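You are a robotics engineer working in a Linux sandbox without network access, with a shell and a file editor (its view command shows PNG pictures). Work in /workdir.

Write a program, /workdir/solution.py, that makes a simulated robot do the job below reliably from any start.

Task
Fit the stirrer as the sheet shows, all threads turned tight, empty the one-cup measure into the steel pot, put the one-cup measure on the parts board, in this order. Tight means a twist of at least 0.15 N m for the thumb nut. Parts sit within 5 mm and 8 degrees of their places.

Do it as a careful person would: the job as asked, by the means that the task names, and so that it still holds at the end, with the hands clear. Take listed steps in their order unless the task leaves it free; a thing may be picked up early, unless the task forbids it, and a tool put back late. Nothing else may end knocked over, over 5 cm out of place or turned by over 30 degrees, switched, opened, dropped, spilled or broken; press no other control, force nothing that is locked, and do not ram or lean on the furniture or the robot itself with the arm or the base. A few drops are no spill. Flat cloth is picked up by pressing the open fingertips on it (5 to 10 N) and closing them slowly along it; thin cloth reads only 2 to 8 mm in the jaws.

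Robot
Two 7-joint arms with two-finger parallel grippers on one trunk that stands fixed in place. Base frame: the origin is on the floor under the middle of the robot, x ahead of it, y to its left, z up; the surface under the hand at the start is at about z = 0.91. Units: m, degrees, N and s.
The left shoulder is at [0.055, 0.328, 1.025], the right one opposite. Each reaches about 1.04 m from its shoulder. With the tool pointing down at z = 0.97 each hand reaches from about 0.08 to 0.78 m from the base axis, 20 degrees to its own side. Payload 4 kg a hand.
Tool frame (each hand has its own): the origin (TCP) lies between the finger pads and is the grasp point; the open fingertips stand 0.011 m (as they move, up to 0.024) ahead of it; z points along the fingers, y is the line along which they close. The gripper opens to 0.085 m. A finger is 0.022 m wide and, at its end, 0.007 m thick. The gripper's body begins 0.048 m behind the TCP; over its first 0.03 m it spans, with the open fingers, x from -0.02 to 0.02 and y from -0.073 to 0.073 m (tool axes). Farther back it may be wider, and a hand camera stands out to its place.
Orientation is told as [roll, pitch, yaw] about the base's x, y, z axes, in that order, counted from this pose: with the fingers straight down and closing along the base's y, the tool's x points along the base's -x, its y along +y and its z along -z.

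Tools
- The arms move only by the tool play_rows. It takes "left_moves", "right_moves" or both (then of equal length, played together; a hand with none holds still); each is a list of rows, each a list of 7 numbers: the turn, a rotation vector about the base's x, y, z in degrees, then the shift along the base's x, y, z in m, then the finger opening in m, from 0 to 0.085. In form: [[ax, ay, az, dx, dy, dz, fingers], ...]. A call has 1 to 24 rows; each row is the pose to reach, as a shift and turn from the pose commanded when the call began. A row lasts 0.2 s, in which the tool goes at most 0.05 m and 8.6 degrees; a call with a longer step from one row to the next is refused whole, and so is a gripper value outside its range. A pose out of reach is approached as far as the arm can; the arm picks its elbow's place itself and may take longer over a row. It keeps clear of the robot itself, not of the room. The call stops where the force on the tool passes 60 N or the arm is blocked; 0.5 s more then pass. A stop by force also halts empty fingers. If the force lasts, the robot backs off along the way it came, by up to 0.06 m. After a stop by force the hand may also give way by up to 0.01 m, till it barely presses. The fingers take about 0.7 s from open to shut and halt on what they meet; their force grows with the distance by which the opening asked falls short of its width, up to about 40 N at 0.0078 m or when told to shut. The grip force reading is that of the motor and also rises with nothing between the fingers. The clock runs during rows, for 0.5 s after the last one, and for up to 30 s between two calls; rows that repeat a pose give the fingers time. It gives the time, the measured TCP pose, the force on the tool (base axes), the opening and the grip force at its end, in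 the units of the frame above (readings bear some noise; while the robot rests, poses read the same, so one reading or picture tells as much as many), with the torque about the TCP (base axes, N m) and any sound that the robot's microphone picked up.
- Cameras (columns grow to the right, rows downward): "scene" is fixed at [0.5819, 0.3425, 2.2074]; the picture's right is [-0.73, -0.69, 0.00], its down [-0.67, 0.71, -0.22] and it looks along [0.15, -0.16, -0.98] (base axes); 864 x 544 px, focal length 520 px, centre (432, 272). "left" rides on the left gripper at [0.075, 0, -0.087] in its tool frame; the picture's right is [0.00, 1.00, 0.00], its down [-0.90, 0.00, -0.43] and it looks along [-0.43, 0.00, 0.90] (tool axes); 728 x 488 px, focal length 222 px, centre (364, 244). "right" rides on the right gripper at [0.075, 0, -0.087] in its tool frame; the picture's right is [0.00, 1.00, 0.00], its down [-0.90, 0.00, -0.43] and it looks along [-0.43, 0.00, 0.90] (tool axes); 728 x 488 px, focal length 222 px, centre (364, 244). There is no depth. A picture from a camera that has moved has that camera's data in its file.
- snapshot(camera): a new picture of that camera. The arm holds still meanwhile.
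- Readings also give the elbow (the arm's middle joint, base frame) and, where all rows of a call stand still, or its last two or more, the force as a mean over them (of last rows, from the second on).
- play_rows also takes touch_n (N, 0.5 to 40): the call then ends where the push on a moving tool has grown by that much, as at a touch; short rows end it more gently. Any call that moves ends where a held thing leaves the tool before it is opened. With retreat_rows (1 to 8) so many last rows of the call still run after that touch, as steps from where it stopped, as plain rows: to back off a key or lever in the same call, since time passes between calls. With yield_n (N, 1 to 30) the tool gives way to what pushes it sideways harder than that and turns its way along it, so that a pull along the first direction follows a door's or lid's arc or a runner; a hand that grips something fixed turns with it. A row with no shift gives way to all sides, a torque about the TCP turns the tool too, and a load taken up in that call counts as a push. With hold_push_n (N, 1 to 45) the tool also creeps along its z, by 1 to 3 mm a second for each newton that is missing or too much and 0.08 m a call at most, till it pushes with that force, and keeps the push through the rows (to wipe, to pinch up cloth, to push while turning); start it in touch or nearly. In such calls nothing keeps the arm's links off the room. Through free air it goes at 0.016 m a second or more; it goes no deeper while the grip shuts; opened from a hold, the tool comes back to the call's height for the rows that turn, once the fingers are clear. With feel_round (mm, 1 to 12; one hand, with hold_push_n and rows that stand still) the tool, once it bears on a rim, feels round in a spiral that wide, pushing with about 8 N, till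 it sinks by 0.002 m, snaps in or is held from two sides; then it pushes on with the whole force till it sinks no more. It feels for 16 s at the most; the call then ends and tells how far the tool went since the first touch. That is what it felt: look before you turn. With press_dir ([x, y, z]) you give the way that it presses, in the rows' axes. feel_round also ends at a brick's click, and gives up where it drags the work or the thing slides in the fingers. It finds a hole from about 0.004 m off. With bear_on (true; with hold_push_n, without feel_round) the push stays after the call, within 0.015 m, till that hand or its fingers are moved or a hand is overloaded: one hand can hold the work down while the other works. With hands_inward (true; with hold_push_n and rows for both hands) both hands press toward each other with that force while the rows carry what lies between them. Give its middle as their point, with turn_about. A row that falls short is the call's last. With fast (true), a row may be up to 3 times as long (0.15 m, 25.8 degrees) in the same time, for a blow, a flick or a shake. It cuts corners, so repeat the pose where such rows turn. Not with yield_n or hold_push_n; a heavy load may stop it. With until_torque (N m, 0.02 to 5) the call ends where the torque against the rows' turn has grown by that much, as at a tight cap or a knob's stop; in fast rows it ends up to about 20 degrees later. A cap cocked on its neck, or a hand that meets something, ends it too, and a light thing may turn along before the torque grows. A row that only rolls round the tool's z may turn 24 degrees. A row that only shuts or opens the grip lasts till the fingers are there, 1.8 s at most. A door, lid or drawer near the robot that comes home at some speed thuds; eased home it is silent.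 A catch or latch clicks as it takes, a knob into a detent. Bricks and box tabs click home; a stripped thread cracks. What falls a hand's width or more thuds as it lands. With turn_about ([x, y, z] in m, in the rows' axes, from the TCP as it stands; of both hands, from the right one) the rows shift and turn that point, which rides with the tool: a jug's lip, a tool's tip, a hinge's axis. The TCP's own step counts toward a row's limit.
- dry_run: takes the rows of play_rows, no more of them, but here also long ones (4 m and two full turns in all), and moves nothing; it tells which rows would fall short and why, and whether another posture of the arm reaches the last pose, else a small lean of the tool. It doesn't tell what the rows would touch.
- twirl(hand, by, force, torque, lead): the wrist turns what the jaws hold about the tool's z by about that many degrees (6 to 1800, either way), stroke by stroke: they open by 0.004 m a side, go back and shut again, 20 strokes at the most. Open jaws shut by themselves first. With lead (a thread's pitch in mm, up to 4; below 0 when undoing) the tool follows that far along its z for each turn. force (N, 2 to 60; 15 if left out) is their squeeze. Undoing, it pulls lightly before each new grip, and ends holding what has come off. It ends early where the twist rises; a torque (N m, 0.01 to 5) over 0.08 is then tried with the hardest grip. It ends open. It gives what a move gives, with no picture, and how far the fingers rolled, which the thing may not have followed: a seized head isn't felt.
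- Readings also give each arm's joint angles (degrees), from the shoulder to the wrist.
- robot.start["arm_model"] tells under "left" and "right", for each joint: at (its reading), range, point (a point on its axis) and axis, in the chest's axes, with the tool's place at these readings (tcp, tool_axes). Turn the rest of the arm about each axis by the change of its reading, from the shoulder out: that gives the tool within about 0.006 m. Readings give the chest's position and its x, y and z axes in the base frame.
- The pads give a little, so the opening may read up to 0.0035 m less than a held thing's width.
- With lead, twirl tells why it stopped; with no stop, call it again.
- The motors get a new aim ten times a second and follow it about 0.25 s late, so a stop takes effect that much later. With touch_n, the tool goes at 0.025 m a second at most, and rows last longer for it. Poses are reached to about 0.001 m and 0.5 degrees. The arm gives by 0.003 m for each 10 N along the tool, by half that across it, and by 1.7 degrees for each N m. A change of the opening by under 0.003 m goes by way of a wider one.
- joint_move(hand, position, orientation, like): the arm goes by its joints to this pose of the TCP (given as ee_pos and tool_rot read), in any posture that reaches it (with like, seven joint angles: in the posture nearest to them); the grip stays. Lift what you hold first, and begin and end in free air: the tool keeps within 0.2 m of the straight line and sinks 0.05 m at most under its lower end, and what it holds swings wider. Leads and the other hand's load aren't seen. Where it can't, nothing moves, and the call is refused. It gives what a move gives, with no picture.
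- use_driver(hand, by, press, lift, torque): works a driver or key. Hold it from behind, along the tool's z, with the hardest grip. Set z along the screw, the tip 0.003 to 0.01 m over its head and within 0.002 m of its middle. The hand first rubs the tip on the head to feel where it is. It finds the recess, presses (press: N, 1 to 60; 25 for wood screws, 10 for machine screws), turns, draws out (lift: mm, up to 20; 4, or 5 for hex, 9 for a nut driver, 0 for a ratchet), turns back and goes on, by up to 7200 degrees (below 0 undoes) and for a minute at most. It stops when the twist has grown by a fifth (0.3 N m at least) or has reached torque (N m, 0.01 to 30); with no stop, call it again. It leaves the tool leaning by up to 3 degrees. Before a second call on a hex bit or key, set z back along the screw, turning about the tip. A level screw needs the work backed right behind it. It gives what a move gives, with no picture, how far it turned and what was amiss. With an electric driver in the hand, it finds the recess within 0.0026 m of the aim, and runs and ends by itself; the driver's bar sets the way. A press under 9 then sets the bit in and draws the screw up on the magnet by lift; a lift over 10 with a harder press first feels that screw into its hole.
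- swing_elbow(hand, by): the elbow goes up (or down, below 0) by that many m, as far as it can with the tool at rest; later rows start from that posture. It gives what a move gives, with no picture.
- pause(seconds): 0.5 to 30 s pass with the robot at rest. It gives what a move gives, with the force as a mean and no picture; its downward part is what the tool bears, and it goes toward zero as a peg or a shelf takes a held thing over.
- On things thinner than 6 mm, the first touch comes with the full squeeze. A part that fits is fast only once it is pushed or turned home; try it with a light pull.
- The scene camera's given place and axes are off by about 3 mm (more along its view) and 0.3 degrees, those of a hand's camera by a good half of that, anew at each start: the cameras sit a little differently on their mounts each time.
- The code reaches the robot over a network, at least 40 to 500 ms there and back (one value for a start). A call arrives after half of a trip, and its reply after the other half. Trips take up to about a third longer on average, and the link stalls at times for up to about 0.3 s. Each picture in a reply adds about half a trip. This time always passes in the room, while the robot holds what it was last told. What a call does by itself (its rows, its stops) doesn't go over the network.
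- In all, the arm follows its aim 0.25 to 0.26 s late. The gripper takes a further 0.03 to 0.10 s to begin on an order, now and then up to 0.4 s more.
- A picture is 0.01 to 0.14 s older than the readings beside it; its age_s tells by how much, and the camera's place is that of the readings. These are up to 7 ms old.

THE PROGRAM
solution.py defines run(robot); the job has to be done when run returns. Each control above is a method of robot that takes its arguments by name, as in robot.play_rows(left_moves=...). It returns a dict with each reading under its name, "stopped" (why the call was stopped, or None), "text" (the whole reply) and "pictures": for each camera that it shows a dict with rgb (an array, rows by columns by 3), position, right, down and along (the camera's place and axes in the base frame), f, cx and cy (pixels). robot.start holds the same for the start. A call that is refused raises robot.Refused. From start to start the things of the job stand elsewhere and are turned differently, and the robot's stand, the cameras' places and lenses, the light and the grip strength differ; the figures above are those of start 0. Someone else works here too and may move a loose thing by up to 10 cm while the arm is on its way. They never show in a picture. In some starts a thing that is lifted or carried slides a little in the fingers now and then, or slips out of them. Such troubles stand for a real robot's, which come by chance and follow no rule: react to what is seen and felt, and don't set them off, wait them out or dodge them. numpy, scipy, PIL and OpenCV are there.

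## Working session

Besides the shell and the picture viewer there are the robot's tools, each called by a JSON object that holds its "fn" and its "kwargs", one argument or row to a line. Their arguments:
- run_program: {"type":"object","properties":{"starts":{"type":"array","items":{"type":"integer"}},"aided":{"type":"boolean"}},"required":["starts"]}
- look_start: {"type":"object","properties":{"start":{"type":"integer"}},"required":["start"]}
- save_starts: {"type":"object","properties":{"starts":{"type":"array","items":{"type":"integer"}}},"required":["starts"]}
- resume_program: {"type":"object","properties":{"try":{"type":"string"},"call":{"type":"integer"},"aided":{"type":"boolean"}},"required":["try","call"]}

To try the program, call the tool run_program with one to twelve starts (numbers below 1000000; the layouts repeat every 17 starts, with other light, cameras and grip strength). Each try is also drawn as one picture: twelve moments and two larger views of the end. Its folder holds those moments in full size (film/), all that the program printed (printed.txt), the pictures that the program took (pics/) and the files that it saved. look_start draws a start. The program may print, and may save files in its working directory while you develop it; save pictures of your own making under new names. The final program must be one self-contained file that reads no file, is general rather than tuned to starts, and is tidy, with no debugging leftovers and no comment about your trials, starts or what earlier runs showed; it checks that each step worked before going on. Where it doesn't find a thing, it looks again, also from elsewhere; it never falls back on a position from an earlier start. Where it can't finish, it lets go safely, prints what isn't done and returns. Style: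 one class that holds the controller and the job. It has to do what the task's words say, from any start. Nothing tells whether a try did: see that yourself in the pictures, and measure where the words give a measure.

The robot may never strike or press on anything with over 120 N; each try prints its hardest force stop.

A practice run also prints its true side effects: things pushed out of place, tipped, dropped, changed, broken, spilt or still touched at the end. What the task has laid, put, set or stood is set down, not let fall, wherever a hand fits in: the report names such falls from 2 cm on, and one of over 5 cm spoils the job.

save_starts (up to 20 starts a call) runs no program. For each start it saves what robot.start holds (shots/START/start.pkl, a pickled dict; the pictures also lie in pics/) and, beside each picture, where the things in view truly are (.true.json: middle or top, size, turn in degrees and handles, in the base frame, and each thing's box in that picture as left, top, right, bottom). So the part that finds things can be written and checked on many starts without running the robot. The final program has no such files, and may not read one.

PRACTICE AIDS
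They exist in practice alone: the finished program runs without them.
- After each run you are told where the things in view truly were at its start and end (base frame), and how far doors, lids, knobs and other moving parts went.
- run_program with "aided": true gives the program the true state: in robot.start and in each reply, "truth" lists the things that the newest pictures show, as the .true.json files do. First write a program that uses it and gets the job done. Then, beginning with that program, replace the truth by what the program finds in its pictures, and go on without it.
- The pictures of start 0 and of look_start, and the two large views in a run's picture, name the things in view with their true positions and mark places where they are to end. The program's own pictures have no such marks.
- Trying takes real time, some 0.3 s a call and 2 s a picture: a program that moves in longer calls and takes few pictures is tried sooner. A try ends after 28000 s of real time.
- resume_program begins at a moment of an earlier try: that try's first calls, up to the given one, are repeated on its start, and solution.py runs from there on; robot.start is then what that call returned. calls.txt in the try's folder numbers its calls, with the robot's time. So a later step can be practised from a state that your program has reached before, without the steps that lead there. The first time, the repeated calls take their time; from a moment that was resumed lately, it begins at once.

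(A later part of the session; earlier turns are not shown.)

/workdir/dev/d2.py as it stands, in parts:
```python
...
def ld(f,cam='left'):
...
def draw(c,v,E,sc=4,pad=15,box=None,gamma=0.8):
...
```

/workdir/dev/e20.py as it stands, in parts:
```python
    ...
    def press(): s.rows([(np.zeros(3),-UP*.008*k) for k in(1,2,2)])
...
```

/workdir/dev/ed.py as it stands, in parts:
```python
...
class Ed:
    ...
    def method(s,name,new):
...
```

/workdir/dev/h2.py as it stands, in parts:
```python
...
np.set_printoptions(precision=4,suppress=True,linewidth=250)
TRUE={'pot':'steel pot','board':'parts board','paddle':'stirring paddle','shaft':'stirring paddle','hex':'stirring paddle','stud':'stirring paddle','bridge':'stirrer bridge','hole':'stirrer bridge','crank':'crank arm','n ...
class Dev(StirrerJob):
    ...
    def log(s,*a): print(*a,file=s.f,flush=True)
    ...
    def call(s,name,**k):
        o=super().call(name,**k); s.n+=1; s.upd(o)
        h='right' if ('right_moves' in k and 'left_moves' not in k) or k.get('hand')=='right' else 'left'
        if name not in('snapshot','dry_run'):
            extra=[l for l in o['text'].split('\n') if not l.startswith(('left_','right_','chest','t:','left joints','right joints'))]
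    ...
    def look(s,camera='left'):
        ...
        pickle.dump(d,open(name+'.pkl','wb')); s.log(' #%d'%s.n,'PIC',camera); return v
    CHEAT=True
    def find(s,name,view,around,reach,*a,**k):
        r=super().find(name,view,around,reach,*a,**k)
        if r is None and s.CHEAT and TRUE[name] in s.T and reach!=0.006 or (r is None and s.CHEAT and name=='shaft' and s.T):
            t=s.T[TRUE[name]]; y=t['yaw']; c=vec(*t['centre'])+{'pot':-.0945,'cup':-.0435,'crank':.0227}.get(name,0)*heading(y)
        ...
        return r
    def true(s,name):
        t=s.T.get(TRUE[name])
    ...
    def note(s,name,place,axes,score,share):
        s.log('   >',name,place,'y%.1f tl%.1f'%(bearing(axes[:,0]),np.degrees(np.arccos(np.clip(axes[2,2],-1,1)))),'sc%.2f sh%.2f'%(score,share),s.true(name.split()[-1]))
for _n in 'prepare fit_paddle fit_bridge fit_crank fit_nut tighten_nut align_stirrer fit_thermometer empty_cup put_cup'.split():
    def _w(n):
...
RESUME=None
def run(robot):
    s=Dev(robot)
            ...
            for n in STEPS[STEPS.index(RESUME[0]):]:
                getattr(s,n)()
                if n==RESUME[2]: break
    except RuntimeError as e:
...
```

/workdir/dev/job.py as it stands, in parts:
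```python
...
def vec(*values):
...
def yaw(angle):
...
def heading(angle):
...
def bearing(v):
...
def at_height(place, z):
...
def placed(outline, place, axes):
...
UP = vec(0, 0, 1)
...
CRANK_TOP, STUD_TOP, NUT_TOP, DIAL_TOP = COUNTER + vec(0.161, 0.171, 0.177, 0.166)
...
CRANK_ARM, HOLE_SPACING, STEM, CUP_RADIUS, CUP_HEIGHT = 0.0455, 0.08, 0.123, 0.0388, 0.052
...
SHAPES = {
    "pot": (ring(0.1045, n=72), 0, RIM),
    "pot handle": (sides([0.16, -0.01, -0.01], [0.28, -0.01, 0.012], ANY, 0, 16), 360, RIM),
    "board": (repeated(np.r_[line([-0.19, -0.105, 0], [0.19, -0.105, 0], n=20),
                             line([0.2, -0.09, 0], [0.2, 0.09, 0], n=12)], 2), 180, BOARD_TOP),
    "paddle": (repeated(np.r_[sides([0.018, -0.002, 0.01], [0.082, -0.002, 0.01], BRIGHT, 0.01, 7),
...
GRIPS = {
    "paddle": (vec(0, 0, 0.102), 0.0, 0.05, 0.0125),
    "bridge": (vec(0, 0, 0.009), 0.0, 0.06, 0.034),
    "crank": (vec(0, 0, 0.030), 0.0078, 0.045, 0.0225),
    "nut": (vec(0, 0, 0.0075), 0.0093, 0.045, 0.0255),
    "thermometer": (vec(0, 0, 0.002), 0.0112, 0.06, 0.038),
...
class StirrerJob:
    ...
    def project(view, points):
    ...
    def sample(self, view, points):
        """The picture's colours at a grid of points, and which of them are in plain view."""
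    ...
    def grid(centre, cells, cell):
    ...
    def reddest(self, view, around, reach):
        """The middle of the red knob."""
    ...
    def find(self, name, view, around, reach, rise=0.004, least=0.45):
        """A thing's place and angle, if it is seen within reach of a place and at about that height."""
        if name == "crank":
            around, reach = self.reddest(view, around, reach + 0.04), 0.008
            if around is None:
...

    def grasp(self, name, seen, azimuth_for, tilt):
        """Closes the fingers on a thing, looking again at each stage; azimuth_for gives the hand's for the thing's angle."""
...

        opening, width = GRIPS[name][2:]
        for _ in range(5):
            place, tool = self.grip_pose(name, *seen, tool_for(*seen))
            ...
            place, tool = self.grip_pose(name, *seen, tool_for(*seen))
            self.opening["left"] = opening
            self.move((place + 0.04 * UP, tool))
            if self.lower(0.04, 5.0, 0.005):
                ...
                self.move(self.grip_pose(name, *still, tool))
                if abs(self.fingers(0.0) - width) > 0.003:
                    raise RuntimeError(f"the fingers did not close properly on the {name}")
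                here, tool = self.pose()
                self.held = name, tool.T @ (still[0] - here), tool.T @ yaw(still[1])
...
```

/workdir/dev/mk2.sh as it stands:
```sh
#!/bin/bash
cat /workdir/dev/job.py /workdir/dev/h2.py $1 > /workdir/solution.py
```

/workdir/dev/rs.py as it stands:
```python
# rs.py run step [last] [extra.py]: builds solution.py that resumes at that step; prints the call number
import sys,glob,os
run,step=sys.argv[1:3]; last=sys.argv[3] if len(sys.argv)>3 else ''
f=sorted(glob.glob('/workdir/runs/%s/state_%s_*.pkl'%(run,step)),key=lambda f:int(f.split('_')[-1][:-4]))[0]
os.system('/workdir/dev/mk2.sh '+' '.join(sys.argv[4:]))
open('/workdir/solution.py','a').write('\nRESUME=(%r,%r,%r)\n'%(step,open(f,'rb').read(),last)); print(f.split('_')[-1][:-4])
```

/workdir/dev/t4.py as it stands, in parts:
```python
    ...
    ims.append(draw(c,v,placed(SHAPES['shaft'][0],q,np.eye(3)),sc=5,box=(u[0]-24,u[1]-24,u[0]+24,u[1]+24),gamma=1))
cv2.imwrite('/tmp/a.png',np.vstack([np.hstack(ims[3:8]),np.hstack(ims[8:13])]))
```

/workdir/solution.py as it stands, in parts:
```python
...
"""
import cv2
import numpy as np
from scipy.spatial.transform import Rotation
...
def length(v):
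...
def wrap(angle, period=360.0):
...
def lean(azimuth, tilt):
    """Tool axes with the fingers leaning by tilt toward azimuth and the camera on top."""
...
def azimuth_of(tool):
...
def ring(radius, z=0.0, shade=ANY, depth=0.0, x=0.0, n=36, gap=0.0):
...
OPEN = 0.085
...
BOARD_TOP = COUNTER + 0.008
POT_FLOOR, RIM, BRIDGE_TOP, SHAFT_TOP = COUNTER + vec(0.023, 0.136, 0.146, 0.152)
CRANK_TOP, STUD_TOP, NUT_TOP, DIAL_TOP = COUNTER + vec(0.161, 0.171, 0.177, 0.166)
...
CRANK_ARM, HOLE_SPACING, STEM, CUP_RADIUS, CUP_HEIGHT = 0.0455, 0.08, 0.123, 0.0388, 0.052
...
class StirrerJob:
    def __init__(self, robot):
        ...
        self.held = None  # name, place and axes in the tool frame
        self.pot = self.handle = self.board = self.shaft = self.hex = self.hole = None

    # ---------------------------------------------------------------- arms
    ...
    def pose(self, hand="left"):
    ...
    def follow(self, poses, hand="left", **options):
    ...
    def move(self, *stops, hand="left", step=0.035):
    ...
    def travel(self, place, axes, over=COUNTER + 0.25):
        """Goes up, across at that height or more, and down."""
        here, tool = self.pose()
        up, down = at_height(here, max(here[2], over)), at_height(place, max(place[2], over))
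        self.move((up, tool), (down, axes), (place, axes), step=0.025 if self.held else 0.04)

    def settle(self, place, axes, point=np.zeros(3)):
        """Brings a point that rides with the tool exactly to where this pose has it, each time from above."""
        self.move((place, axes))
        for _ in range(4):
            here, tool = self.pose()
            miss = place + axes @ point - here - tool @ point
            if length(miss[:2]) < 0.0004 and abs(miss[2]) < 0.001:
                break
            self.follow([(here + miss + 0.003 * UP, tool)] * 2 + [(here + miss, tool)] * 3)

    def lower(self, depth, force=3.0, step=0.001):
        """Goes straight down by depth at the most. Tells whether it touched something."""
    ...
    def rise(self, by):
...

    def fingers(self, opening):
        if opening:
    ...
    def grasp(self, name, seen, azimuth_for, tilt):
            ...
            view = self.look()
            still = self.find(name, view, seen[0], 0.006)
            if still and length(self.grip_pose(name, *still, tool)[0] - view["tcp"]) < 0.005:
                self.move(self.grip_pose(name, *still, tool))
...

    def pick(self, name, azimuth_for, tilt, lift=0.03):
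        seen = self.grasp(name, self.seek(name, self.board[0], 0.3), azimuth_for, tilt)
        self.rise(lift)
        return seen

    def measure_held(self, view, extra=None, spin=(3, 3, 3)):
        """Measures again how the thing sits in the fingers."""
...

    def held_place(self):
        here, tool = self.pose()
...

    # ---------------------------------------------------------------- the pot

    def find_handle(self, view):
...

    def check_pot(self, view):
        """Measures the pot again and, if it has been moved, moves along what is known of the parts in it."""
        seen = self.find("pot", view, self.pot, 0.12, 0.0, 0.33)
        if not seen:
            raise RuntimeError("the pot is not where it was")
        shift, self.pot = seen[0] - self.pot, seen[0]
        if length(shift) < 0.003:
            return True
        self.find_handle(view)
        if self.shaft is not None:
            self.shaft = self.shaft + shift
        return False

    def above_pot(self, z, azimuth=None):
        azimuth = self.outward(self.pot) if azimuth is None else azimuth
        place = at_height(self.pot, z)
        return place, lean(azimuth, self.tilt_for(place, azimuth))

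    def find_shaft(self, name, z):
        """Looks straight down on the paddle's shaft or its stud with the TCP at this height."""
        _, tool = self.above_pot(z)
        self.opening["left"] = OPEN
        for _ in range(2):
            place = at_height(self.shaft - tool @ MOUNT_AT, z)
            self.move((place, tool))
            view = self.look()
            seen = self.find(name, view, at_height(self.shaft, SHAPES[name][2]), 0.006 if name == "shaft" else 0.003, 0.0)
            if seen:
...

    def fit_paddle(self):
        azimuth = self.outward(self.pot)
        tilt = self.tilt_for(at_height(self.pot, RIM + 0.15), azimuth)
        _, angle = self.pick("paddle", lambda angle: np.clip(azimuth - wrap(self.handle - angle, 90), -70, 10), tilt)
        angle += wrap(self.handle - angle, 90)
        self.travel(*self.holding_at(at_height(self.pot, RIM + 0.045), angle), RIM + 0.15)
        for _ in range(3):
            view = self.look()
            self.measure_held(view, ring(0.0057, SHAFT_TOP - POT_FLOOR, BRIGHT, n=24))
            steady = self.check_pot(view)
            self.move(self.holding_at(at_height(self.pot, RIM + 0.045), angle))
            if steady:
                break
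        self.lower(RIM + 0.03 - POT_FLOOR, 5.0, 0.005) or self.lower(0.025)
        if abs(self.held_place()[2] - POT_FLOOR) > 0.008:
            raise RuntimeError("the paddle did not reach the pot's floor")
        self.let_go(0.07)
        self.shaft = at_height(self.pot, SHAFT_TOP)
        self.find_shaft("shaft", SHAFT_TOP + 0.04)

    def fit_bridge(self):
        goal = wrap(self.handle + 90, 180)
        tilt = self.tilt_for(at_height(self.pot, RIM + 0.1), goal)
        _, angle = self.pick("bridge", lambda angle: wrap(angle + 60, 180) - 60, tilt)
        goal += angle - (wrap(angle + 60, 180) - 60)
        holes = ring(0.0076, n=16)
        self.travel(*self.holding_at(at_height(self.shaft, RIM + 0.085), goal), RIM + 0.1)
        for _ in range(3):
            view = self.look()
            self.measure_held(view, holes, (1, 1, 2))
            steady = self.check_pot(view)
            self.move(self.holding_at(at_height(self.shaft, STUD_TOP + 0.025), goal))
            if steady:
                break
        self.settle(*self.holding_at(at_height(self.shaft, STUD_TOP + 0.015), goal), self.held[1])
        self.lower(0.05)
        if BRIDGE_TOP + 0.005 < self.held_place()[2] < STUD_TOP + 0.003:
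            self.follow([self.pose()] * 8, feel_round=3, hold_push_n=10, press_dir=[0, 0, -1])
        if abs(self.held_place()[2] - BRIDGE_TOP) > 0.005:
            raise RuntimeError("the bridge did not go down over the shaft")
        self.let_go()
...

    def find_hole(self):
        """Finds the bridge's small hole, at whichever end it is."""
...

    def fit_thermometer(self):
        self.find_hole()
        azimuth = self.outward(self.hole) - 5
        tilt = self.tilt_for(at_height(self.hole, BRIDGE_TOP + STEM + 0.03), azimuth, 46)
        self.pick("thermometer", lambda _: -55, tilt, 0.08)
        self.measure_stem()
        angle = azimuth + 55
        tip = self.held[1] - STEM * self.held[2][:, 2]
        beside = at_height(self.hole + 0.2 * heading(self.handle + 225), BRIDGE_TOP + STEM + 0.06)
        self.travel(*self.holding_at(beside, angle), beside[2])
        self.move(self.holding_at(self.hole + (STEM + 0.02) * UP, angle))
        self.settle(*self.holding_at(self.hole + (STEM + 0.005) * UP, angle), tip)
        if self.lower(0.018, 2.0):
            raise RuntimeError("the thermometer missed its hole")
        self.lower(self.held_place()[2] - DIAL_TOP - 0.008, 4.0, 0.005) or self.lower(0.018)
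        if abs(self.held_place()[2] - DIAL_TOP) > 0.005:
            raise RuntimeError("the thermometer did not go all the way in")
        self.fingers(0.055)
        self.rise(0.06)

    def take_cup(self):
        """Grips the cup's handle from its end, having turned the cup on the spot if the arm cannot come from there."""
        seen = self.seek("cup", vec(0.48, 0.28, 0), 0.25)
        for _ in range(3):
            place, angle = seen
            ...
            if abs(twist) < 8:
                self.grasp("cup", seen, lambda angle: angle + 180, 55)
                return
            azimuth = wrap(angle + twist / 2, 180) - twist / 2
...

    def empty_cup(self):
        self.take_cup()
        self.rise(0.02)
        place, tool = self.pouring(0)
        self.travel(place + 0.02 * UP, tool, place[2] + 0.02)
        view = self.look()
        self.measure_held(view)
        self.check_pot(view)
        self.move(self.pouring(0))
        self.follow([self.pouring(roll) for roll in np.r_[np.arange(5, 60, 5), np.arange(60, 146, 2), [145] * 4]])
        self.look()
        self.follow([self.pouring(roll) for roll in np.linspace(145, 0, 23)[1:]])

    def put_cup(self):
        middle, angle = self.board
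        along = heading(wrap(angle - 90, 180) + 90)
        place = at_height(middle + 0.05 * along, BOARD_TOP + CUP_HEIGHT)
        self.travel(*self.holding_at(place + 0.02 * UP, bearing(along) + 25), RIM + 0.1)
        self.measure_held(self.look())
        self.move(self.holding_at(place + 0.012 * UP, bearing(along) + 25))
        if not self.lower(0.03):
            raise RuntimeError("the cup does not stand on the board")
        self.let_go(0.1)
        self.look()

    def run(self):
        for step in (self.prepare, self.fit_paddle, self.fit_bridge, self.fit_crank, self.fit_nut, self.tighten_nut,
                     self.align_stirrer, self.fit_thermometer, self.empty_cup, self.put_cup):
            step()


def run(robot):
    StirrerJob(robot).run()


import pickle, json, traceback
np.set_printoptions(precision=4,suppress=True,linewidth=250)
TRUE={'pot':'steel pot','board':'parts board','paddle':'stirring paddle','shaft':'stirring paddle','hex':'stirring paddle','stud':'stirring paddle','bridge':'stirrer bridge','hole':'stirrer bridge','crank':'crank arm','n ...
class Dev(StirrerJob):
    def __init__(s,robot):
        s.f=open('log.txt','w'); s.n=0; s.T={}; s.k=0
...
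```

```bash
cd /workdir/dev; python3 - <<'EOF'
from ed import *
with Ed() as rep:
    rep.method('reddest','''
    def red_knob(self, view, around, reach):
        """Where the crank's red knob stands, if within reach of a place."""
        points = self.grid(around + 0.031 * UP, int(reach / 0.001) + 40, 0.001)
        rgb, free = self.sample(view, points)
        red = ((rgb[..., 0] > 1.9 * rgb[..., 1:].max(2) + 10) & (free > 0)).astype(np.float32)
        score = cv2.GaussianBlur(red, None, 7) - cv2.GaussianBlur(red, None, 20)
        score[np.linalg.norm((points - around)[..., :2], axis=2) > reach] = 0
        return at_height(points[np.unravel_index(score.argmax(), score.shape)], around[2]) if score.max() > 0.15 else None
''')
    rep('self.reddest(view, around, reach + 0.04), 0.008','self.red_knob(view, around, reach + 0.005), 0.008')
EOF
cat > t5.py <<'EOF'
from d2 import *
ims=[]
for f in('032_start109/p142','032_start109/p149','032_start104/p144','032_start104/p151','026_start0/p013_b','026_start0/p015_b','026_start0/p017_b','026_start0/p019_b'):
    c,v=ld(f); T={t['name']:t for t in v['d']['truth'] if 'centre' in t}; p=vec(*T['thumb nut']['centre'][:2],CRANK_TOP); y=T['crank arm']['yaw']; print(f,p,y,(p+CRANK_ARM*heading(y)))
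    r=c.find('crank',v,p,0.06,0); k=c.red_knob(v,p,0.06); print('   knob',k,bearing(k-p)); n=c.find('nut',v,at_height(p,NUT_TOP),0.008,0)
    u=c.project(v,p).astype(int); w=60 if '032' in f else 120
    ims.append(draw(c,v,placed(SHAPES['crank'][0],*((r[0],yaw(r[1])) if r else (k,yaw(y)))),sc=150/w,box=(u[0]-w,u[1]-w,u[0]+w,u[1]+w),gamma=.7))
cv2.imwrite('/tmp/a.png',np.vstack([np.hstack(ims[:4]),np.hstack(ims[4:])]))
EOF
python3 t5.py
```

```text
032_start109/p142 [0.67  0.202 1.071] -70.0 [0.6856 0.1592 1.071 ]
   > crank [0.686  0.1595 1.071 ] y-69.7 tl0.0 sc0.52 sh0.48
   knob [0.688 0.159 1.071] -67.28558764683275
   > nut [0.6725 0.2046 1.087 ] y0.0 tl0.0 sc0.55 sh0.22
032_start109/p149 [0.67  0.2   1.071] -63.0 [0.6907 0.1595 1.071 ]
   > crank [0.6916 0.1601 1.071 ] y-62.4 tl0.0 sc0.54 sh0.48
   knob [0.693 0.16  1.071] -60.10109816138542
   > nut [0.6717 0.2041 1.087 ] y0.0 tl0.0 sc0.57 sh0.25
032_start104/p144 [0.818 0.151 1.071] -95.0 [0.814  0.1057 1.071 ]
   > crank [0.8141 0.107  1.071 ] y-95.0 tl0.0 sc0.44 sh0.51
   knob [0.815 0.108 1.071] -93.99091309842979
   > nut [0.8183 0.1516 1.087 ] y0.0 tl0.0 sc0.53 sh0.56
032_start104/p151 [0.82  0.15  1.071] -64.0 [0.8399 0.1091 1.071 ]
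   > crank [0.8403 0.1095 1.071 ] y-63.4 tl0.0 sc0.54 sh0.47
   knob [0.842 0.11  1.071] -61.189206257026925
   > nut [0.8214 0.1538 1.087 ] y0.0 tl0.0 sc0.56 sh0.31
026_start0/p013_b [0.774 0.147 1.071] -58.0 [0.7981 0.1084 1.071 ]
   > crank [0.7992 0.1071 1.071 ] y-13.8 tl0.0 sc0.54 sh0.67
   knob [0.798 0.109 1.071] -57.724355685422346
   > nut [0.7737 0.147  1.087 ] y0.0 tl0.0 sc0.30 sh0.67
026_start0/p015_b [0.774 0.147 1.071] -56.0 [0.7994 0.1093 1.071 ]
   > crank [0.8005 0.1076 1.071 ] y-12.5 tl0.0 sc0.56 sh0.62
   knob [0.799 0.109 1.071] -56.65929265352298
   > nut [0.7736 0.1469 1.087 ] y0.0 tl0.0 sc0.29 sh0.65
026_start0/p017_b [0.774 0.147 1.071] -51.0 [0.8026 0.1116 1.071 ]
   > crank [0.8035 0.11   1.071 ] y-6.8 tl0.0 sc0.55 sh0.55
   knob [0.802 0.112 1.071] -51.34019174590989
   > nut [0.7735 0.1469 1.087 ] y0.0 tl0.0 sc0.29 sh0.70
026_start0/p019_b [0.774 0.147 1.071] -46.0 [0.8056 0.1143 1.071 ]
   > crank [0.8088 0.1128 1.071 ] y7.7 tl0.0 sc0.56 sh0.35
   knob [0.806 0.114 1.071] -45.881403996582115
   > nut [0.7731 0.1469 1.087 ] y0.0 tl0.0 sc0.37 sh0.83
```

View /tmp/a.png

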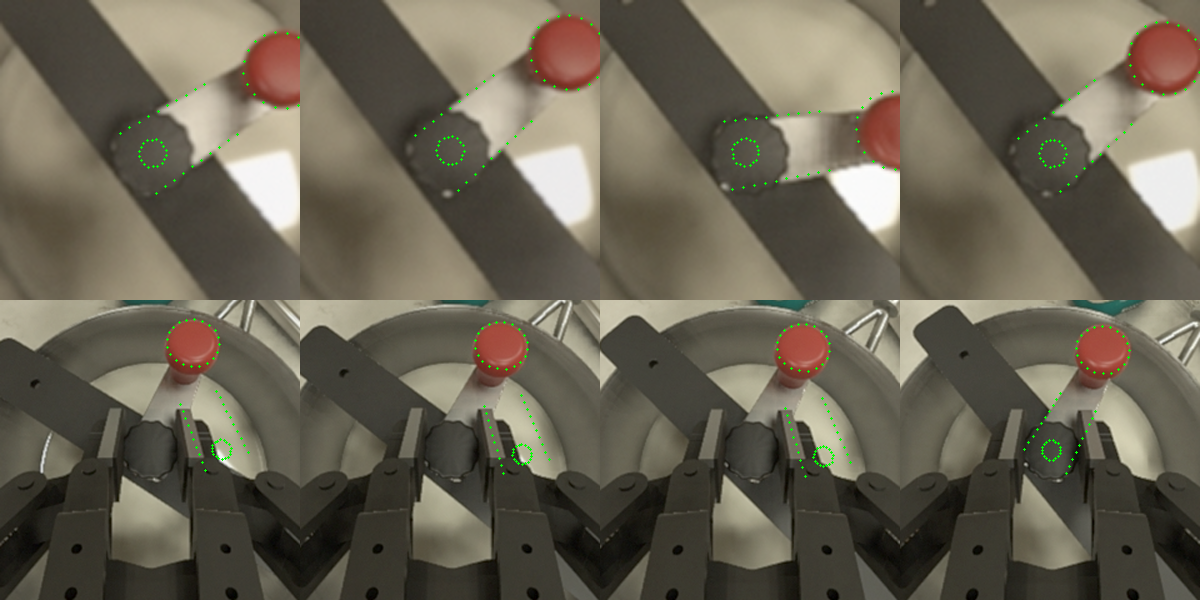

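```bash
cd /workdir/dev; python3 - <<'EOF'
from ed import *
with Ed() as rep:
    rep('''        self.pot = self.handle = self.board = self.shaft = self.hex = self.hole = None
''','''        self.taken_at = None  # the tool's pose at the last grip
        self.pot = self.handle = self.board = self.shaft = self.hex = self.hole = None
''')
    rep.method('settle','''
    def settle(self, place, axes, point=np.zeros(3)):
        """Brings a point that rides with the tool exactly to where this pose has it, each time from above."""
        self.move((place, axes))
        for gain in (0.7, 0.6, 0.5, 0.5):
            here, tool = self.pose()
            miss = place + axes @ point - here - tool @ point
            if length(miss[:2]) < 0.0005 and abs(miss[2]) < 0.0015:
                break
            self.follow([(here + gain * miss + 0.003 * UP, tool)] * 2 + [(here + gain * miss, tool)] * 3)
''')
    rep('''    def fingers(self, opening):''','''    def press(self, force):
        self.follow([self.pose()] * 8, hold_push_n=force, press_dir=[0, 0, -1])

    def fingers(self, opening):''')
    rep('''seen[0], 0.006)
            if still and length(self.grip_pose(name, *still, tool)[0] - view["tcp"]) < 0.005:''','''seen[0], 0.008, least=0.35)
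            if still and length(self.grip_pose(name, *still, tool)[0] - view["tcp"]) < 0.007:''')
    rep('''                here, tool = self.pose()
                self.held = name,''','''                here, tool = self.taken_at = self.pose()
                self.held = name,''')
    rep.method('pick','''
    def pick(self, name, azimuth_for, tilt, lift=0.03):
        if not self.held:
            self.grasp(name, self.seek(name, self.board[0], 0.3), azimuth_for, tilt)
            self.rise(lift)
''')
    rep('''    def held_place(self):''','''    def angle_for(self, azimuth, goal=0.0, period=0):
        """The held thing's angle that brings the hand nearest to an azimuth: any, or a goal give or take whole periods."""
        angle = azimuth - azimuth_of(self.held[2].T)
        return angle + wrap(goal - angle, period) if period else angle

    def held_place(self):''')
    rep('''    # ---------------------------------------------------------------- the pot
''','''    def feed(self, place, angle, point, clear, stuck, spacing):
        """Lowers the held thing from clear above a place, with a point of it as the guide.

        Where it catches more than stuck above the place, it is lifted and tried all round at that spacing."""
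        point = self.held[1] + self.held[2] @ point
        for aside in [np.zeros(3)] + [k * spacing * heading(a) for k in (1, 2) for a in range(0, 360, 90 // k)]:
            self.settle(*self.holding_at(place + aside + clear * UP, angle), point)
            self.lower(clear + 0.004, 2.5)
            if self.held_place()[2] < place[2] + stuck:
                return
            self.rise(max(place[2] + clear - self.held_place()[2], 0.003))
        raise RuntimeError(f"the {self.held[0]} does not go into its place")

    def put_back(self):
        """Sets what is held down where it was taken from."""
        place, tool = self.taken_at
        self.travel(place + 0.08 * UP, tool, RIM + (0.2 if self.held[0] == "thermometer" else 0.15))
        self.lower(0.07, 3.0, 0.004) or self.lower(0.03)
        self.let_go()

    # ---------------------------------------------------------------- the pot
''')
    rep.method('check_pot','''
    def check_pot(self, view):
        """Tells whether the pot is where it was; if not, finds it and moves along what is known of the parts in it."""
        place, axes, share = self.fit(view, SHAPES["pot"][0], self.pot, np.eye(3), vec(0.003, 0.003, 0), 0.0)
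        self.note("pot", place, axes, 0, share)
        if share > 0.35 and length(place - self.pot) < 0.003:
            self.pot = place if share > 0.6 else self.pot
            return True
        seen = self.find("pot", view, self.pot, 0.12, 0.0, 0.35)
        if not seen:
            raise RuntimeError("the pot is not where it was")
        shift, self.pot = seen[0] - self.pot, seen[0]
        self.find_handle(view)
        if self.shaft is not None:
            self.shaft = self.shaft + shift
        return False

    def hover(self, pose_for, over, *measuring):
        """Brings the held thing to a pose over the pot and measures both it and the pot again."""
        for _ in range(3):
            self.travel(*pose_for(), over)
            view = self.look()
            self.measure_held(view, *measuring)
            if self.check_pot(view):
                return
        raise RuntimeError("the pot does not stay in its place")
''')
    a=rep.s.index('    def fit_paddle(self):'); b=rep.s.index('    def find_hole(self):')
    rep.s=rep.s[:a]+'''    def fit_paddle(self):
        azimuth = self.outward(self.pot)
        tilt = self.tilt_for(at_height(self.pot, RIM + 0.15), azimuth)
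        self.pick("paddle", lambda angle: np.clip(azimuth - wrap(self.handle - angle, 90), -70, 10), tilt)

        def over_pot():
            return self.holding_at(at_height(self.pot, RIM + 0.045), self.angle_for(azimuth, self.handle, 90))

        self.hover(over_pot, RIM + 0.15, placed(SHAPES["shaft"][0], (SHAFT_TOP - POT_FLOOR) * UP, np.eye(3)))
        self.move(over_pot())
        self.lower(RIM + 0.03 - POT_FLOOR, 5.0, 0.005) or self.lower(0.025)
        if abs(self.held_place()[2] - POT_FLOOR) > 0.008:
            raise RuntimeError("the paddle did not reach the pot's floor")
        self.let_go(0.07)
        self.shaft = at_height(self.pot, SHAFT_TOP)

    def fit_bridge(self):
        if not self.held:
            self.find_shaft("shaft", SHAFT_TOP + 0.04)
        azimuth = wrap(self.handle + 90, 180)
        self.pick("bridge", lambda angle: wrap(angle + 60, 180) - 60, self.tilt_for(at_height(self.pot, RIM + 0.1), azimuth))

        def above(z):
            return self.holding_at(at_height(self.shaft, z), self.angle_for(azimuth, self.handle + 90, 180))

        self.hover(lambda: above(RIM + 0.085), RIM + 0.1, ring(0.0076, n=16), (1, 1, 2))
        self.settle(*above(STUD_TOP + 0.015), self.held[1])
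        self.lower(0.05)
        if BRIDGE_TOP + 0.005 < self.held_place()[2] < STUD_TOP + 0.003:
            self.follow([self.pose()] * 8, feel_round=3, hold_push_n=10, press_dir=[0, 0, -1])
        if abs(self.held_place()[2] - BRIDGE_TOP) > 0.005:
            raise RuntimeError("the bridge did not go down over the shaft")
        self.let_go()

    def fit_crank(self):
        if not self.held:
            self.hex = self.handle + wrap(self.hex_angle(self.find_shaft("shaft", SHAFT_TOP + 0.04)) - self.handle, 60)
            self.note("hex", self.shaft, yaw(self.hex), 0, 0)

        def knob(z):
            return at_height(self.shaft + CRANK_ARM * heading(self.hex), z)

        self.pick("crank", lambda angle: angle + 90, self.tilt_for(knob(RIM + 0.11), self.hex + 90))
        self.hover(lambda: self.holding_at(knob(RIM + 0.07), self.hex), RIM + 0.11, None, (2, 2, 2))
        self.feed(knob(CRANK_TOP), self.hex, vec(-CRANK_ARM, 0, 0), 0.022, 0.003, 0.0008)
        self.let_go(0.035)

    def nut_pose(self, azimuth, top=NUT_TOP):
        return self.grip_pose("nut", at_height(self.shaft, top), 0.0, lean(azimuth, self.stroke_range()[0]))

    def stroke_range(self):
        """The tool's tilt and the azimuths between which the hand turns the nut."""
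        middle = self.outward(self.shaft)
        return self.tilt_for(at_height(self.shaft, NUT_TOP + 0.02), middle + 36), middle + 36, middle - 36

    def turned(self, by, rate):
        """Poses that turn the tool about the shaft."""
        here, tool = self.pose()
        return [(self.shaft + yaw(a) @ (here - self.shaft), yaw(a) @ tool)
                for a in np.linspace(0, by, int(np.ceil(abs(by) / rate)) + 1)[1:]]

    def start_nut(self):
        if not self.held:
            self.find_shaft("stud", STUD_TOP + 0.055)
        tilt, first, last = self.stroke_range()
        self.pick("nut", lambda _: -70, tilt)
        aside = 0.05 * heading(self.handle + 180)
        self.hover(lambda: self.holding_at(at_height(self.shaft + aside, STUD_TOP + 0.06), self.angle_for(first)),
                   RIM + 0.11, None, (0, 0, 0))
        self.move(self.holding_at(at_height(self.shaft, STUD_TOP + 0.05), self.angle_for(first)))
        self.feed(at_height(self.shaft, NUT_TOP + 0.006), self.angle_for(first), np.zeros(3), 0.009, 0.002, 0.0012)
        self.follow([self.pose()] * 3 + self.turned(last - first, 8.0), hold_push_n=8, press_dir=[0, 0, -1])
        self.fingers(0.036)

    def run_nut_down(self):
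        """Turns the nut stroke by stroke, pressing the paddle on to the pot's floor so that it does not turn along."""
        _, first, last = self.stroke_range()
        self.opening["left"] = 0.036
        self.move(self.nut_pose(first))
        for _ in range(45):
            poses = [(*self.pose(), 0.0)] * 2 + self.turned(last - first, 8.2)
            poses += [(*poses[-1], 0.036)] + [self.nut_pose(a) for a in np.linspace(last, first, 11)[1:]]
            if self.follow(poses, until_torque=0.13, hold_push_n=12, press_dir=[0, 0, -1]):
                return
        raise RuntimeError("the nut does not come to its seat")

    def twist_nut(self, by):
        """Turns the gripped nut and tells with what twist it then resists."""
        poses = self.turned(by, 1.0)
        self.follow(poses + poses[-1:])
        return np.mean([self.call("pause", seconds=0.5)["left_wrist_torque"][2] for _ in range(4)])

    def twist_up_to(self, goal, step):
        """Turns the nut on in small steps till it resists with this twist. Gives the most that it took."""
        most = 0.0
        for aside in (0, -15, -7):
            self.press(1)
            self.fingers(0.036)
            self.move(self.nut_pose(self.stroke_range()[1] + aside, NUT_TOP + 0.003))
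            self.fingers(0.0)
            self.press(16)
            for _ in range(14):
                most = max(most, self.twist_nut(-step))
                if most > goal:
                    return most
        return most

    def crank_angle(self, view):
        knob = self.red_knob(view, at_height(self.shaft, CRANK_TOP), 0.06)
        if knob is None:
            raise RuntimeError("the crank is not to be seen")
        return bearing(knob - self.shaft)

    def tighten_nut(self):
        """The nut drags the crank to the end of its play, so it is overtightened and eased till the crank is square."""
        if self.twist_up_to(0.31, 3.0) > 0.27:
            self.press(24)
            before = self.crank_angle(self.look())
            for _ in range(14):
                self.twist_nut(2.0)
                if wrap(self.crank_angle(self.look()) - before) > 6.5:
                    break
        twist = self.twist_up_to(0.21, 2.0)
        self.press(1)
        self.fingers(0.036)
        self.rise(0.05)
        if twist < 0.19:
            raise RuntimeError("the nut does not get tight")

    def align_stirrer(self):
        """Turns and slides the whole stirrer by its nut till it stands as the sheet shows."""
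        for _ in range(4):
            self.opening["left"] = OPEN
            self.move(self.above_pot(RIM + 0.11))
            view = self.look()
            self.check_pot(view)
            angle = self.crank_angle(view)
            knob = at_height(self.shaft + CRANK_ARM * heading(angle), CRANK_TOP)
            knob, axes, share = self.fit(view, SHAPES["crank"][0], knob, yaw(angle), vec(0.003, 0.003, 0), vec(0, 0, 3))
            self.note("crank", knob, axes, 0, share)
            self.shaft = at_height(knob - CRANK_ARM * axes[:, 0], SHAFT_TOP)
            twist, shift = wrap(self.handle - 2 - bearing(axes[:, 0])), at_height(self.pot - self.shaft, 0)
            if abs(twist) < 2.5 and length(shift) < 0.002:
                return
            twist = np.clip(twist, -60, 60)
            place, tool = self.nut_pose(self.outward(self.shaft) - twist / 2, NUT_TOP + 0.002)
            self.opening["left"] = 0.045
            self.move((place + 0.03 * UP, tool), (place, tool))
            self.fingers(0.0)
            poses = self.turned(twist, 3.0) + self.turned(twist, 3.0)[-1:] * 3
            self.follow([(p + shift * (k + 1) / len(poses), a) for k, (p, a) in enumerate(poses)])
            self.shaft = self.shaft + shift
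            self.fingers(0.045)
            self.rise(0.04)
        raise RuntimeError("the stirrer does not stay in the middle of the pot")

'''+rep.s[b:]
    a=rep.s.index('    def fit_thermometer(self):'); b=rep.s.index('    def take_cup(self):')
    rep.s=rep.s[:a]+'''    def fit_thermometer(self):
        if not self.held:
            self.find_hole()
        azimuth = self.outward(self.hole) - 5
        tilt = self.tilt_for(at_height(self.hole, BRIDGE_TOP + STEM + 0.03), azimuth, 46)
        self.pick("thermometer", lambda _: -55, tilt, 0.08)
        self.measure_stem()
        angle = self.angle_for(azimuth)
        beside = at_height(self.hole + 0.2 * heading(self.handle + 225), BRIDGE_TOP + STEM + 0.06)
        self.travel(*self.holding_at(beside, angle), beside[2])
        self.move(self.holding_at(self.hole + (STEM + 0.02) * UP, angle))
        self.feed(self.hole + (STEM - 0.008) * UP, angle, -STEM * UP, 0.013, 0.002, 0.0015)
        self.lower(self.held_place()[2] - DIAL_TOP - 0.008, 4.0, 0.005) or self.lower(0.018)
        if abs(self.held_place()[2] - DIAL_TOP) > 0.005:
            raise RuntimeError("the thermometer did not go all the way in")
        self.let_go(0.06)

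'''+rep.s[b:]
    a=rep.s.index('    def empty_cup(self):'); b=rep.s.index('def run(robot):')
    rep.s=rep.s[:a]+'''    def empty_cup(self):
        self.take_cup()
        self.hover(lambda: (self.pouring(0)[0] + 0.02 * UP, self.pouring(0)[1]), RIM + 0.1)
        self.move(self.pouring(0))
        self.follow([self.pouring(roll) for roll in np.r_[np.arange(5, 60, 5), np.arange(60, 146, 2), [145] * 4]])
        self.follow([self.pouring(roll) for roll in np.linspace(145, 0, 23)[1:]])
        self.look()

    def put_cup(self):
        middle, angle = self.board
        along = wrap(angle - 90, 180) + 90
        place = at_height(middle + 0.05 * heading(along), BOARD_TOP + CUP_HEIGHT)
        self.take_cup()
        self.travel(*self.holding_at(place + 0.02 * UP, along + 25), RIM + 0.1)
        self.measure_held(self.look())
        self.move(self.holding_at(place + 0.012 * UP, along + 25))
        if not self.lower(0.03):
            raise RuntimeError("the cup does not stand on the board")
        self.let_go(0.1)
        if not self.find("cup", self.look(), place, 0.02):
            raise RuntimeError("the cup is not to be seen on the board")

    # ---------------------------------------------------------------- the job

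    def attempt(self, step):
        """Does a step, backing off and beginning it again where it goes wrong. Tells whether it got done."""
        for _ in range(4):
            try:
                step()
                return True
            except (RuntimeError, self.robot.Refused) as trouble:
                print(f"Trouble: {trouble}.")
                self.back_off()
        return False

    def back_off(self):
        with suppress(RuntimeError, self.robot.Refused):
            if not self.held:
                self.fingers(min(max(self.now["left_gripper_width"] + 0.015, 0.036), OPEN))
            self.rise(0.04)

    def run(self):
        steps = [(self.prepare, "find the pot and the parts board"), (self.fit_paddle, "stand the paddle in the pot"),
                 (self.fit_bridge, "lay the bridge over the shaft"), (self.fit_crank, "put the crank on"),
                 (self.start_nut, "start the thumb nut"), (self.run_nut_down, "run the nut down"),
                 (self.tighten_nut, "tighten the nut"), (self.align_stirrer, "centre the stirrer"),
                 (self.fit_thermometer, "put the thermometer in"), (self.empty_cup, "empty the measure into the pot"),
                 (self.put_cup, "put the measure on the parts board")]
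        while steps and self.attempt(steps[0][0]):
            steps.pop(0)
        if self.held:
            self.attempt(self.put_back)
        print("Not done: " + "; ".join(words for _, words in steps) + "." if steps else "Done.")


'''+rep.s[b:]
    rep('''import cv2
''','''from contextlib import suppress

import cv2
''')
    rep('''        seen = self.seek("cup", vec(0.48, 0.28, 0), 0.25)
        for _ in range(3):''','''        if self.held:
            return
        seen = self.seek("cup", self.cup, 0.25)
        for _ in range(3):''')
    rep('''lambda angle: angle + 180, 55)
                return''','''lambda angle: angle + 180, 55)
                return self.rise(0.02)''')
    rep('''        self.take_cup()
        self.travel(*self.holding_at(place + 0.02''','''        self.cup = place
        self.take_cup()
        self.travel(*self.holding_at(place + 0.02''')
    rep('''        self.pot = self.handle =''','''        self.cup = vec(0.48, 0.28, 0)  # the middle of where the cup is looked for
        self.pot = self.handle =''')
with Ed('h2.py') as rep:
    rep('fit_nut tighten_nut','start_nut run_nut_down tighten_nut',0)
    rep(" and reach!=0.006 or (r is None and s.CHEAT and name=='shaft' and s.T)"," and reach!=0.008")
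    rep('CHEAT=True','CHEAT=False')
    rep("        if name not in('snapshot','dry_run'):","        if name=='pause': pass\n        elif name not in('snapshot','dry_run'):")
    rep('''    def true(s,name):''','''    SPY=False
    def twist_nut(s,by):
        t=super().twist_nut(by); F=s.now['left_ft_force'][2]; z=s.pose()[0][2]
        if s.SPY: s.call('snapshot',camera='left')
        s.log('   twist %+.0f T%.3f F%.0f z%.4f w%.4f az%.1f'%(by,t,F,z,s.now['left_gripper_width'],azimuth_of(s.pose()[1])),[s.T[k]['yaw'] for k in('thumb nut','crank arm','stirring paddle')] if s.T and s.SPY else ''); return t
    def true(s,name):''')
    rep('''                getattr(s,n)()
                if n==RESUME[2]: break''','''                if not s.attempt(getattr(s,n)) or n==RESUME[2]: break''')
EOF
cat > x1.py <<'EOF'

Dev.SPY=True
EOF
python3 rs.py 032_start109 tighten_nut align_stirrer x1.py; cat >> ../solution.py <<'EOF'
_st=pickle.loads(RESUME[1]); _st['opening']['left']=0.0; _st['n']=0; RESUME=(RESUME[0],pickle.dumps(_st),RESUME[2])
EOF
```

```text
101
```

{"fn": "resume_program", "kwargs": {
  "try": "032_start109",
  "call": 133,
  "aided": true
}}

```text
start 109: the program ran to its end; ended at 2622 s after 2156 calls; force stops 0; side effects: none; picture: runs/033_start109/film.png
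truly, at the start (base frame, m): stirring paddle middle [0.403, 0.083, 0.992], turned -45.0 degrees; stirrer bridge middle [0.473, -0.114, 0.934], turned -90.0 degrees; crank arm middle [0.351, -0.055, 0.94], turned -82.0 degrees; milk thermometer middle [0.374, -0.209, 0.98], turned -90.0 degrees; thumb nut middle [0.368, -0.137, 0.926], turned -90.0 degrees; one-cup measure middle [0.404, 0.341, 0.936], turned 68.0 degrees; steel pot middle [0.711, 0.116, 1.0], turned -64.0 degrees; parts board top [0.403, -0.042, 0.918], turned -90.0 degrees; kitchen scale tare button middle [0.574, 0.43, 0.929], slid to -0.0 (shut 0.0, open 0.002); glass measuring jug middle [0.657, -0.273, 0.968], turned -78.0 degrees; parts board middle [0.403, -0.042, 0.939], turned -90.0 degrees; short wooden spoon middle [0.66, 0.362, 0.918], turned 0.0 degrees; kitchen scale middle [0.66, 0.485, 0.919], turned -90.0 degrees; black pot trivet middle [0.67, 0.2, 0.919], turned -90.0 degrees; top left drawer unit drawer middle [0.522, 0.272, 0.779], slid to 0.0 (shut 0.0, open 0.475); milk bottle cap middle [0.749, -0.148, 1.158], turned -90.0 degrees
truly, at the end (base frame, m): stirring paddle middle [0.693, 0.196, 1.007], turned -84.0 degrees; stirrer bridge middle [0.693, 0.197, 1.046], turned 51.0 degrees; crank arm middle [0.696, 0.168, 1.08], turned -83.0 degrees; milk thermometer middle [0.374, -0.209, 0.98], turned -90.0 degrees; thumb nut middle [0.368, -0.137, 0.926], turned -90.0 degrees; one-cup measure middle [0.404, 0.341, 0.936], turned 68.0 degrees; steel pot middle [0.678, 0.108, 1.0], turned -94.0 degrees; parts board top [0.403, -0.042, 0.918], turned -90.0 degrees; black pot trivet middle [0.673, 0.199, 0.919], turned -90.0 degrees; orange bottle cap middle [0.693, -0.677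, 1.085], turned 178.0 degrees; short wooden spoon middle [0.66, 0.362, 0.918], turned 0.0 degrees; open sugar bag middle [0.855, 0.07, 0.979], turned -82.0 degrees; orange bottle cap middle [0.74, -0.616, 1.085], turned -128.0 degrees; small milk bottle middle [0.693, -0.677, 1.0], turned 178.0 degrees; dial middle [0.845, 0.4, 0.958], turned to 0.0 degrees (shut 0.0, open 355.0); short whisk middle [0.77, -0.022, 0.937], turned 2.0 degrees
truly, parts that move: kitchen scale tare button slides from 0 (shut) to 2 (open) mm: -0 at the start, -0 to -0 on the way, -0 at the end; top left drawer unit drawer slides from 0 (shut) to 475 (open) mm: 0 at the start, 0 to 0 on the way, 0 at the end; dial turns from 0 (shut) to 355 (open) degrees: 0 at the start, 0 to 0 on the way, 0 at the end
Trouble: the nut does not get tight.
Trouble: the nut does not get tight.
Trouble: the nut does not get tight.
Trouble: the nut does not get tight.
```

```bash
cd /workdir; head -12 runs/033_start109/log.txt | cut -c1-200; sed -n '88,96p;131,135p' runs/033_start109/calls.txt; ls runs/033_start109/ runs/033_start109/pics | head -20; ls runs/033_start109/pics | wc -l; ls runs/032_start109/pics | wc -l; du -sh runs
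```

```text
== tighten_nut from call 0
 #1 press<twist_up_to<tighten_nut  t270 [0.6721 0.2346 0.9912] az-114.1 tl25.8 F [0.2, 0.2, -0.3] T 0.05 w 0.0001
 #2 fingers<twist_up_to<tighten_nut  t271 [0.6726 0.2331 0.9922] az-114.1 tl25.5 F [1.4, -2.0, 2.0] T 0.07 w 0.0355
 #3 move<twist_up_to<tighten_nut  t277 [0.663  0.1996 1.1032] az24.4 tl40.6 F [0.7, 0.4, -0.6] T -0.01 w 0.0361
 #4 fingers<twist_up_to<tighten_nut  t278 [0.6629 0.1996 1.1033] az24.4 tl40.6 F [-0.2, 0.2, 0.2] T 0.0 w 0.0
 #5 press<twist_up_to<tighten_nut  t280 [0.6632 0.199  1.0579] az24.3 tl40.6 F [-0.9, 0.3, -0.6] T -0.01 w 0.0
 #6 twist_nut<twist_nut<twist_up_to<tighten_nut  t282 [0.6638 0.2001 1.0571] az21.7 tl40.5 F [0.2, 0.3, -0.9] T 0.0 w 0.0
   twist -3 T-0.005 F1 z1.0571 w0.0000 az21.8 [-90.0, -95.0, -90.0]
 #12 twist_nut<twist_nut<twist_up_to<tighten_nut  t288 [0.6633 0.2001 1.0578] az18.8 tl40.5 F [-0.3, 0.7, 0.7] T -0.03 w 0.0
   twist -3 T-0.010 F-1 z1.0577 w0.0000 az18.8 [-90.0, -95.0, -90.0]
 #18 twist_nut<twist_nut<twist_up_to<tighten_nut  t294 [0.6631 0.2002 1.0575] az15.6 tl40.5 F [-0.3, 0.1, 0.3] T 0.03 w 0.0
   twist -3 T-0.010 F-0 z1.0576 w0.0000 az15.6 [-90.0, -95.0, -90.0]
88 177.4 s snapshot
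89 178.6 s play_rows
90 179.8 s play_rows
91 181.7 s play_rows
92 187.2 s play_rows
93 189.4 s play_rows
94 189.6 s snapshot
95 190.8 s play_rows
96 191.9 s play_rows
131 265.3 s play_rows
132 266.6 s play_rows
133 267.8 s play_rows
134 270.0 s play_rows
135 271.3 s play_rows
runs/033_start109/:
calls.txt
film
film.png
log.txt
pics
printed.txt
solution.py
state_tighten_nut_0.pkl
state_tighten_nut_1078.pkl
state_tighten_nut_1617.pkl
state_tighten_nut_539.pkl

runs/033_start109/pics:
1008_left.json
1008_left.png
1014_left.json
1014_left.png
1021_left.json
1021_left.png
672
92
1.3G	runs
```

View /workdir/runs/033_start109/film.png

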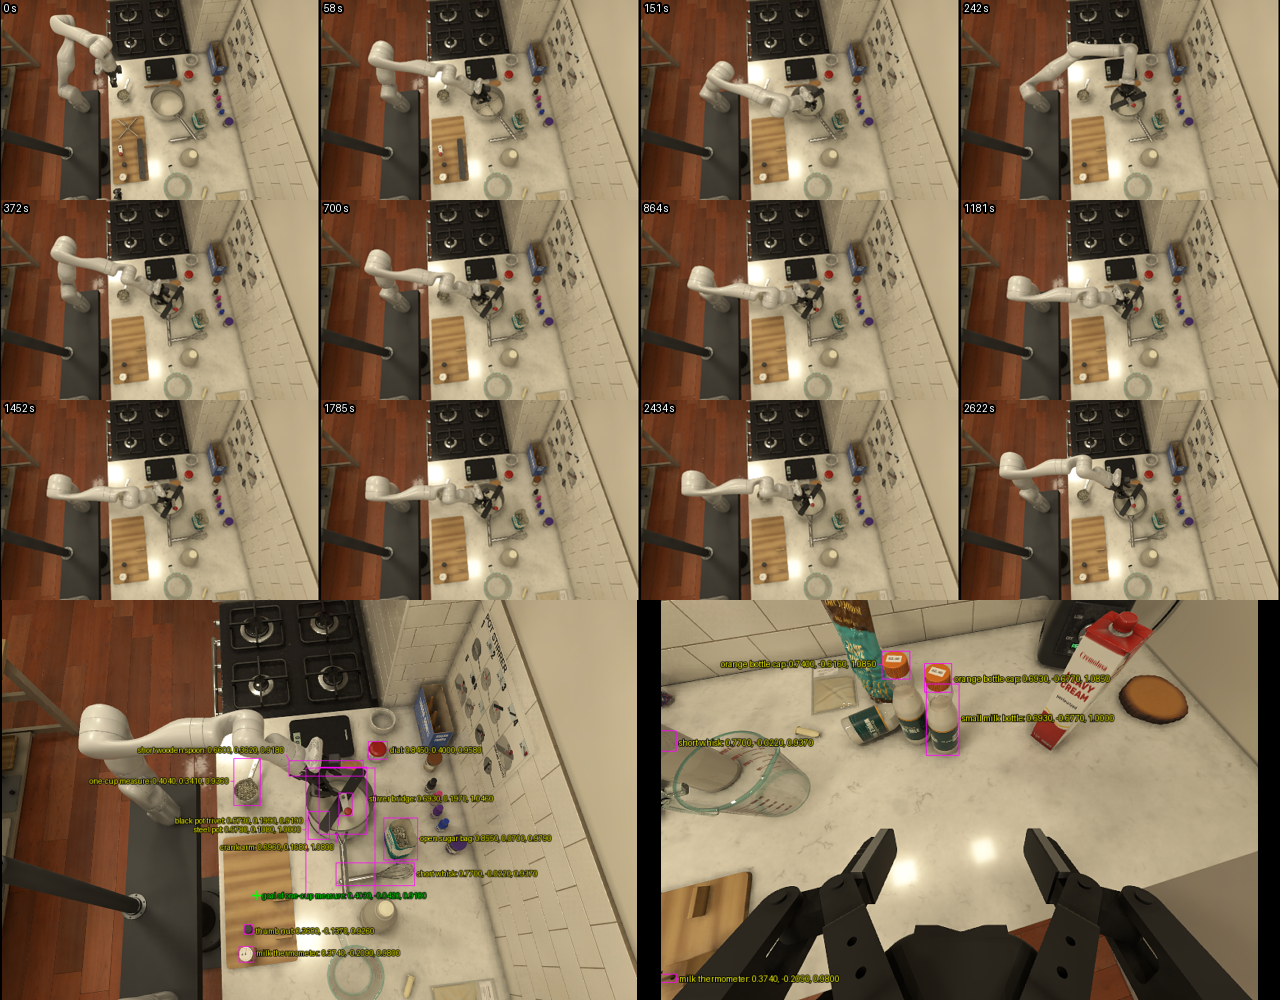

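```bash
cd /workdir/dev; rm -rf ../runs/033_start109/pics; python3 - <<'EOF'
from ed import *
with Ed() as rep:
    rep('''                if abs(self.fingers(0.0) - width) > 0.003:
                    raise RuntimeError(f"the fingers did not close properly on the {name}")
''','''                self.close_on(name)
''')
    rep('''        opening, width = GRIPS[name][2:]
''','')
    rep('''self.opening["left"] = opening
            self.move((place + 0.04''','''self.opening["left"] = GRIPS[name][2]
            self.move((place + 0.04''')
    rep('''    def grasp(self''','''    def close_on(self, name):
        if abs(self.fingers(0.0) - GRIPS[name][3]) > 0.003:
            raise RuntimeError(f"the fingers did not close properly on the {name}")

    def grasp(self''')
    rep('''            poses = [(*self.pose(), 0.0)] * 2 + self.turned''','''            self.close_on("nut")
            poses = [self.pose()] * 2 + self.turned''')
    rep('''            self.fingers(0.0)
            self.press(16)''','''            self.close_on("nut")
            self.press(16)''')
    rep('''            self.fingers(0.0)
            poses = self.turned(twist''','''            self.close_on("nut")
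            poses = self.turned(twist''')
    rep('''            self.press(1)
            self.fingers(0.036)
            self.move(self.nut_pose(self.stroke_range()[1]''','''            self.release_nut()
            self.move(self.nut_pose(self.stroke_range()[1]''')
    rep('''        self.press(1)
        self.fingers(0.036)
        self.rise(0.05)''','''        self.release_nut()
        self.rise(0.05)''')
    rep('''    def twist_nut(self''','''    def release_nut(self):
        if self.now["left_ft_force"][2] > 4:
            self.press(1)
        self.fingers(0.036)

    def twist_nut(self''')
    rep('''press_dir=[0, 0, -1])
        self.fingers(0.036)

    def run_nut''','''press_dir=[0, 0, -1])
        self.release_nut()

    def run_nut''')
with Ed('h2.py') as rep:
    rep('''        o=super().call(name,**k); s.n+=1''','''        if s.now['t']>1350: raise KeyError('dev time limit')
        o=super().call(name,**k); s.n+=1''')
EOF
./mk2.sh x1.py
```

```text
(no output)
```

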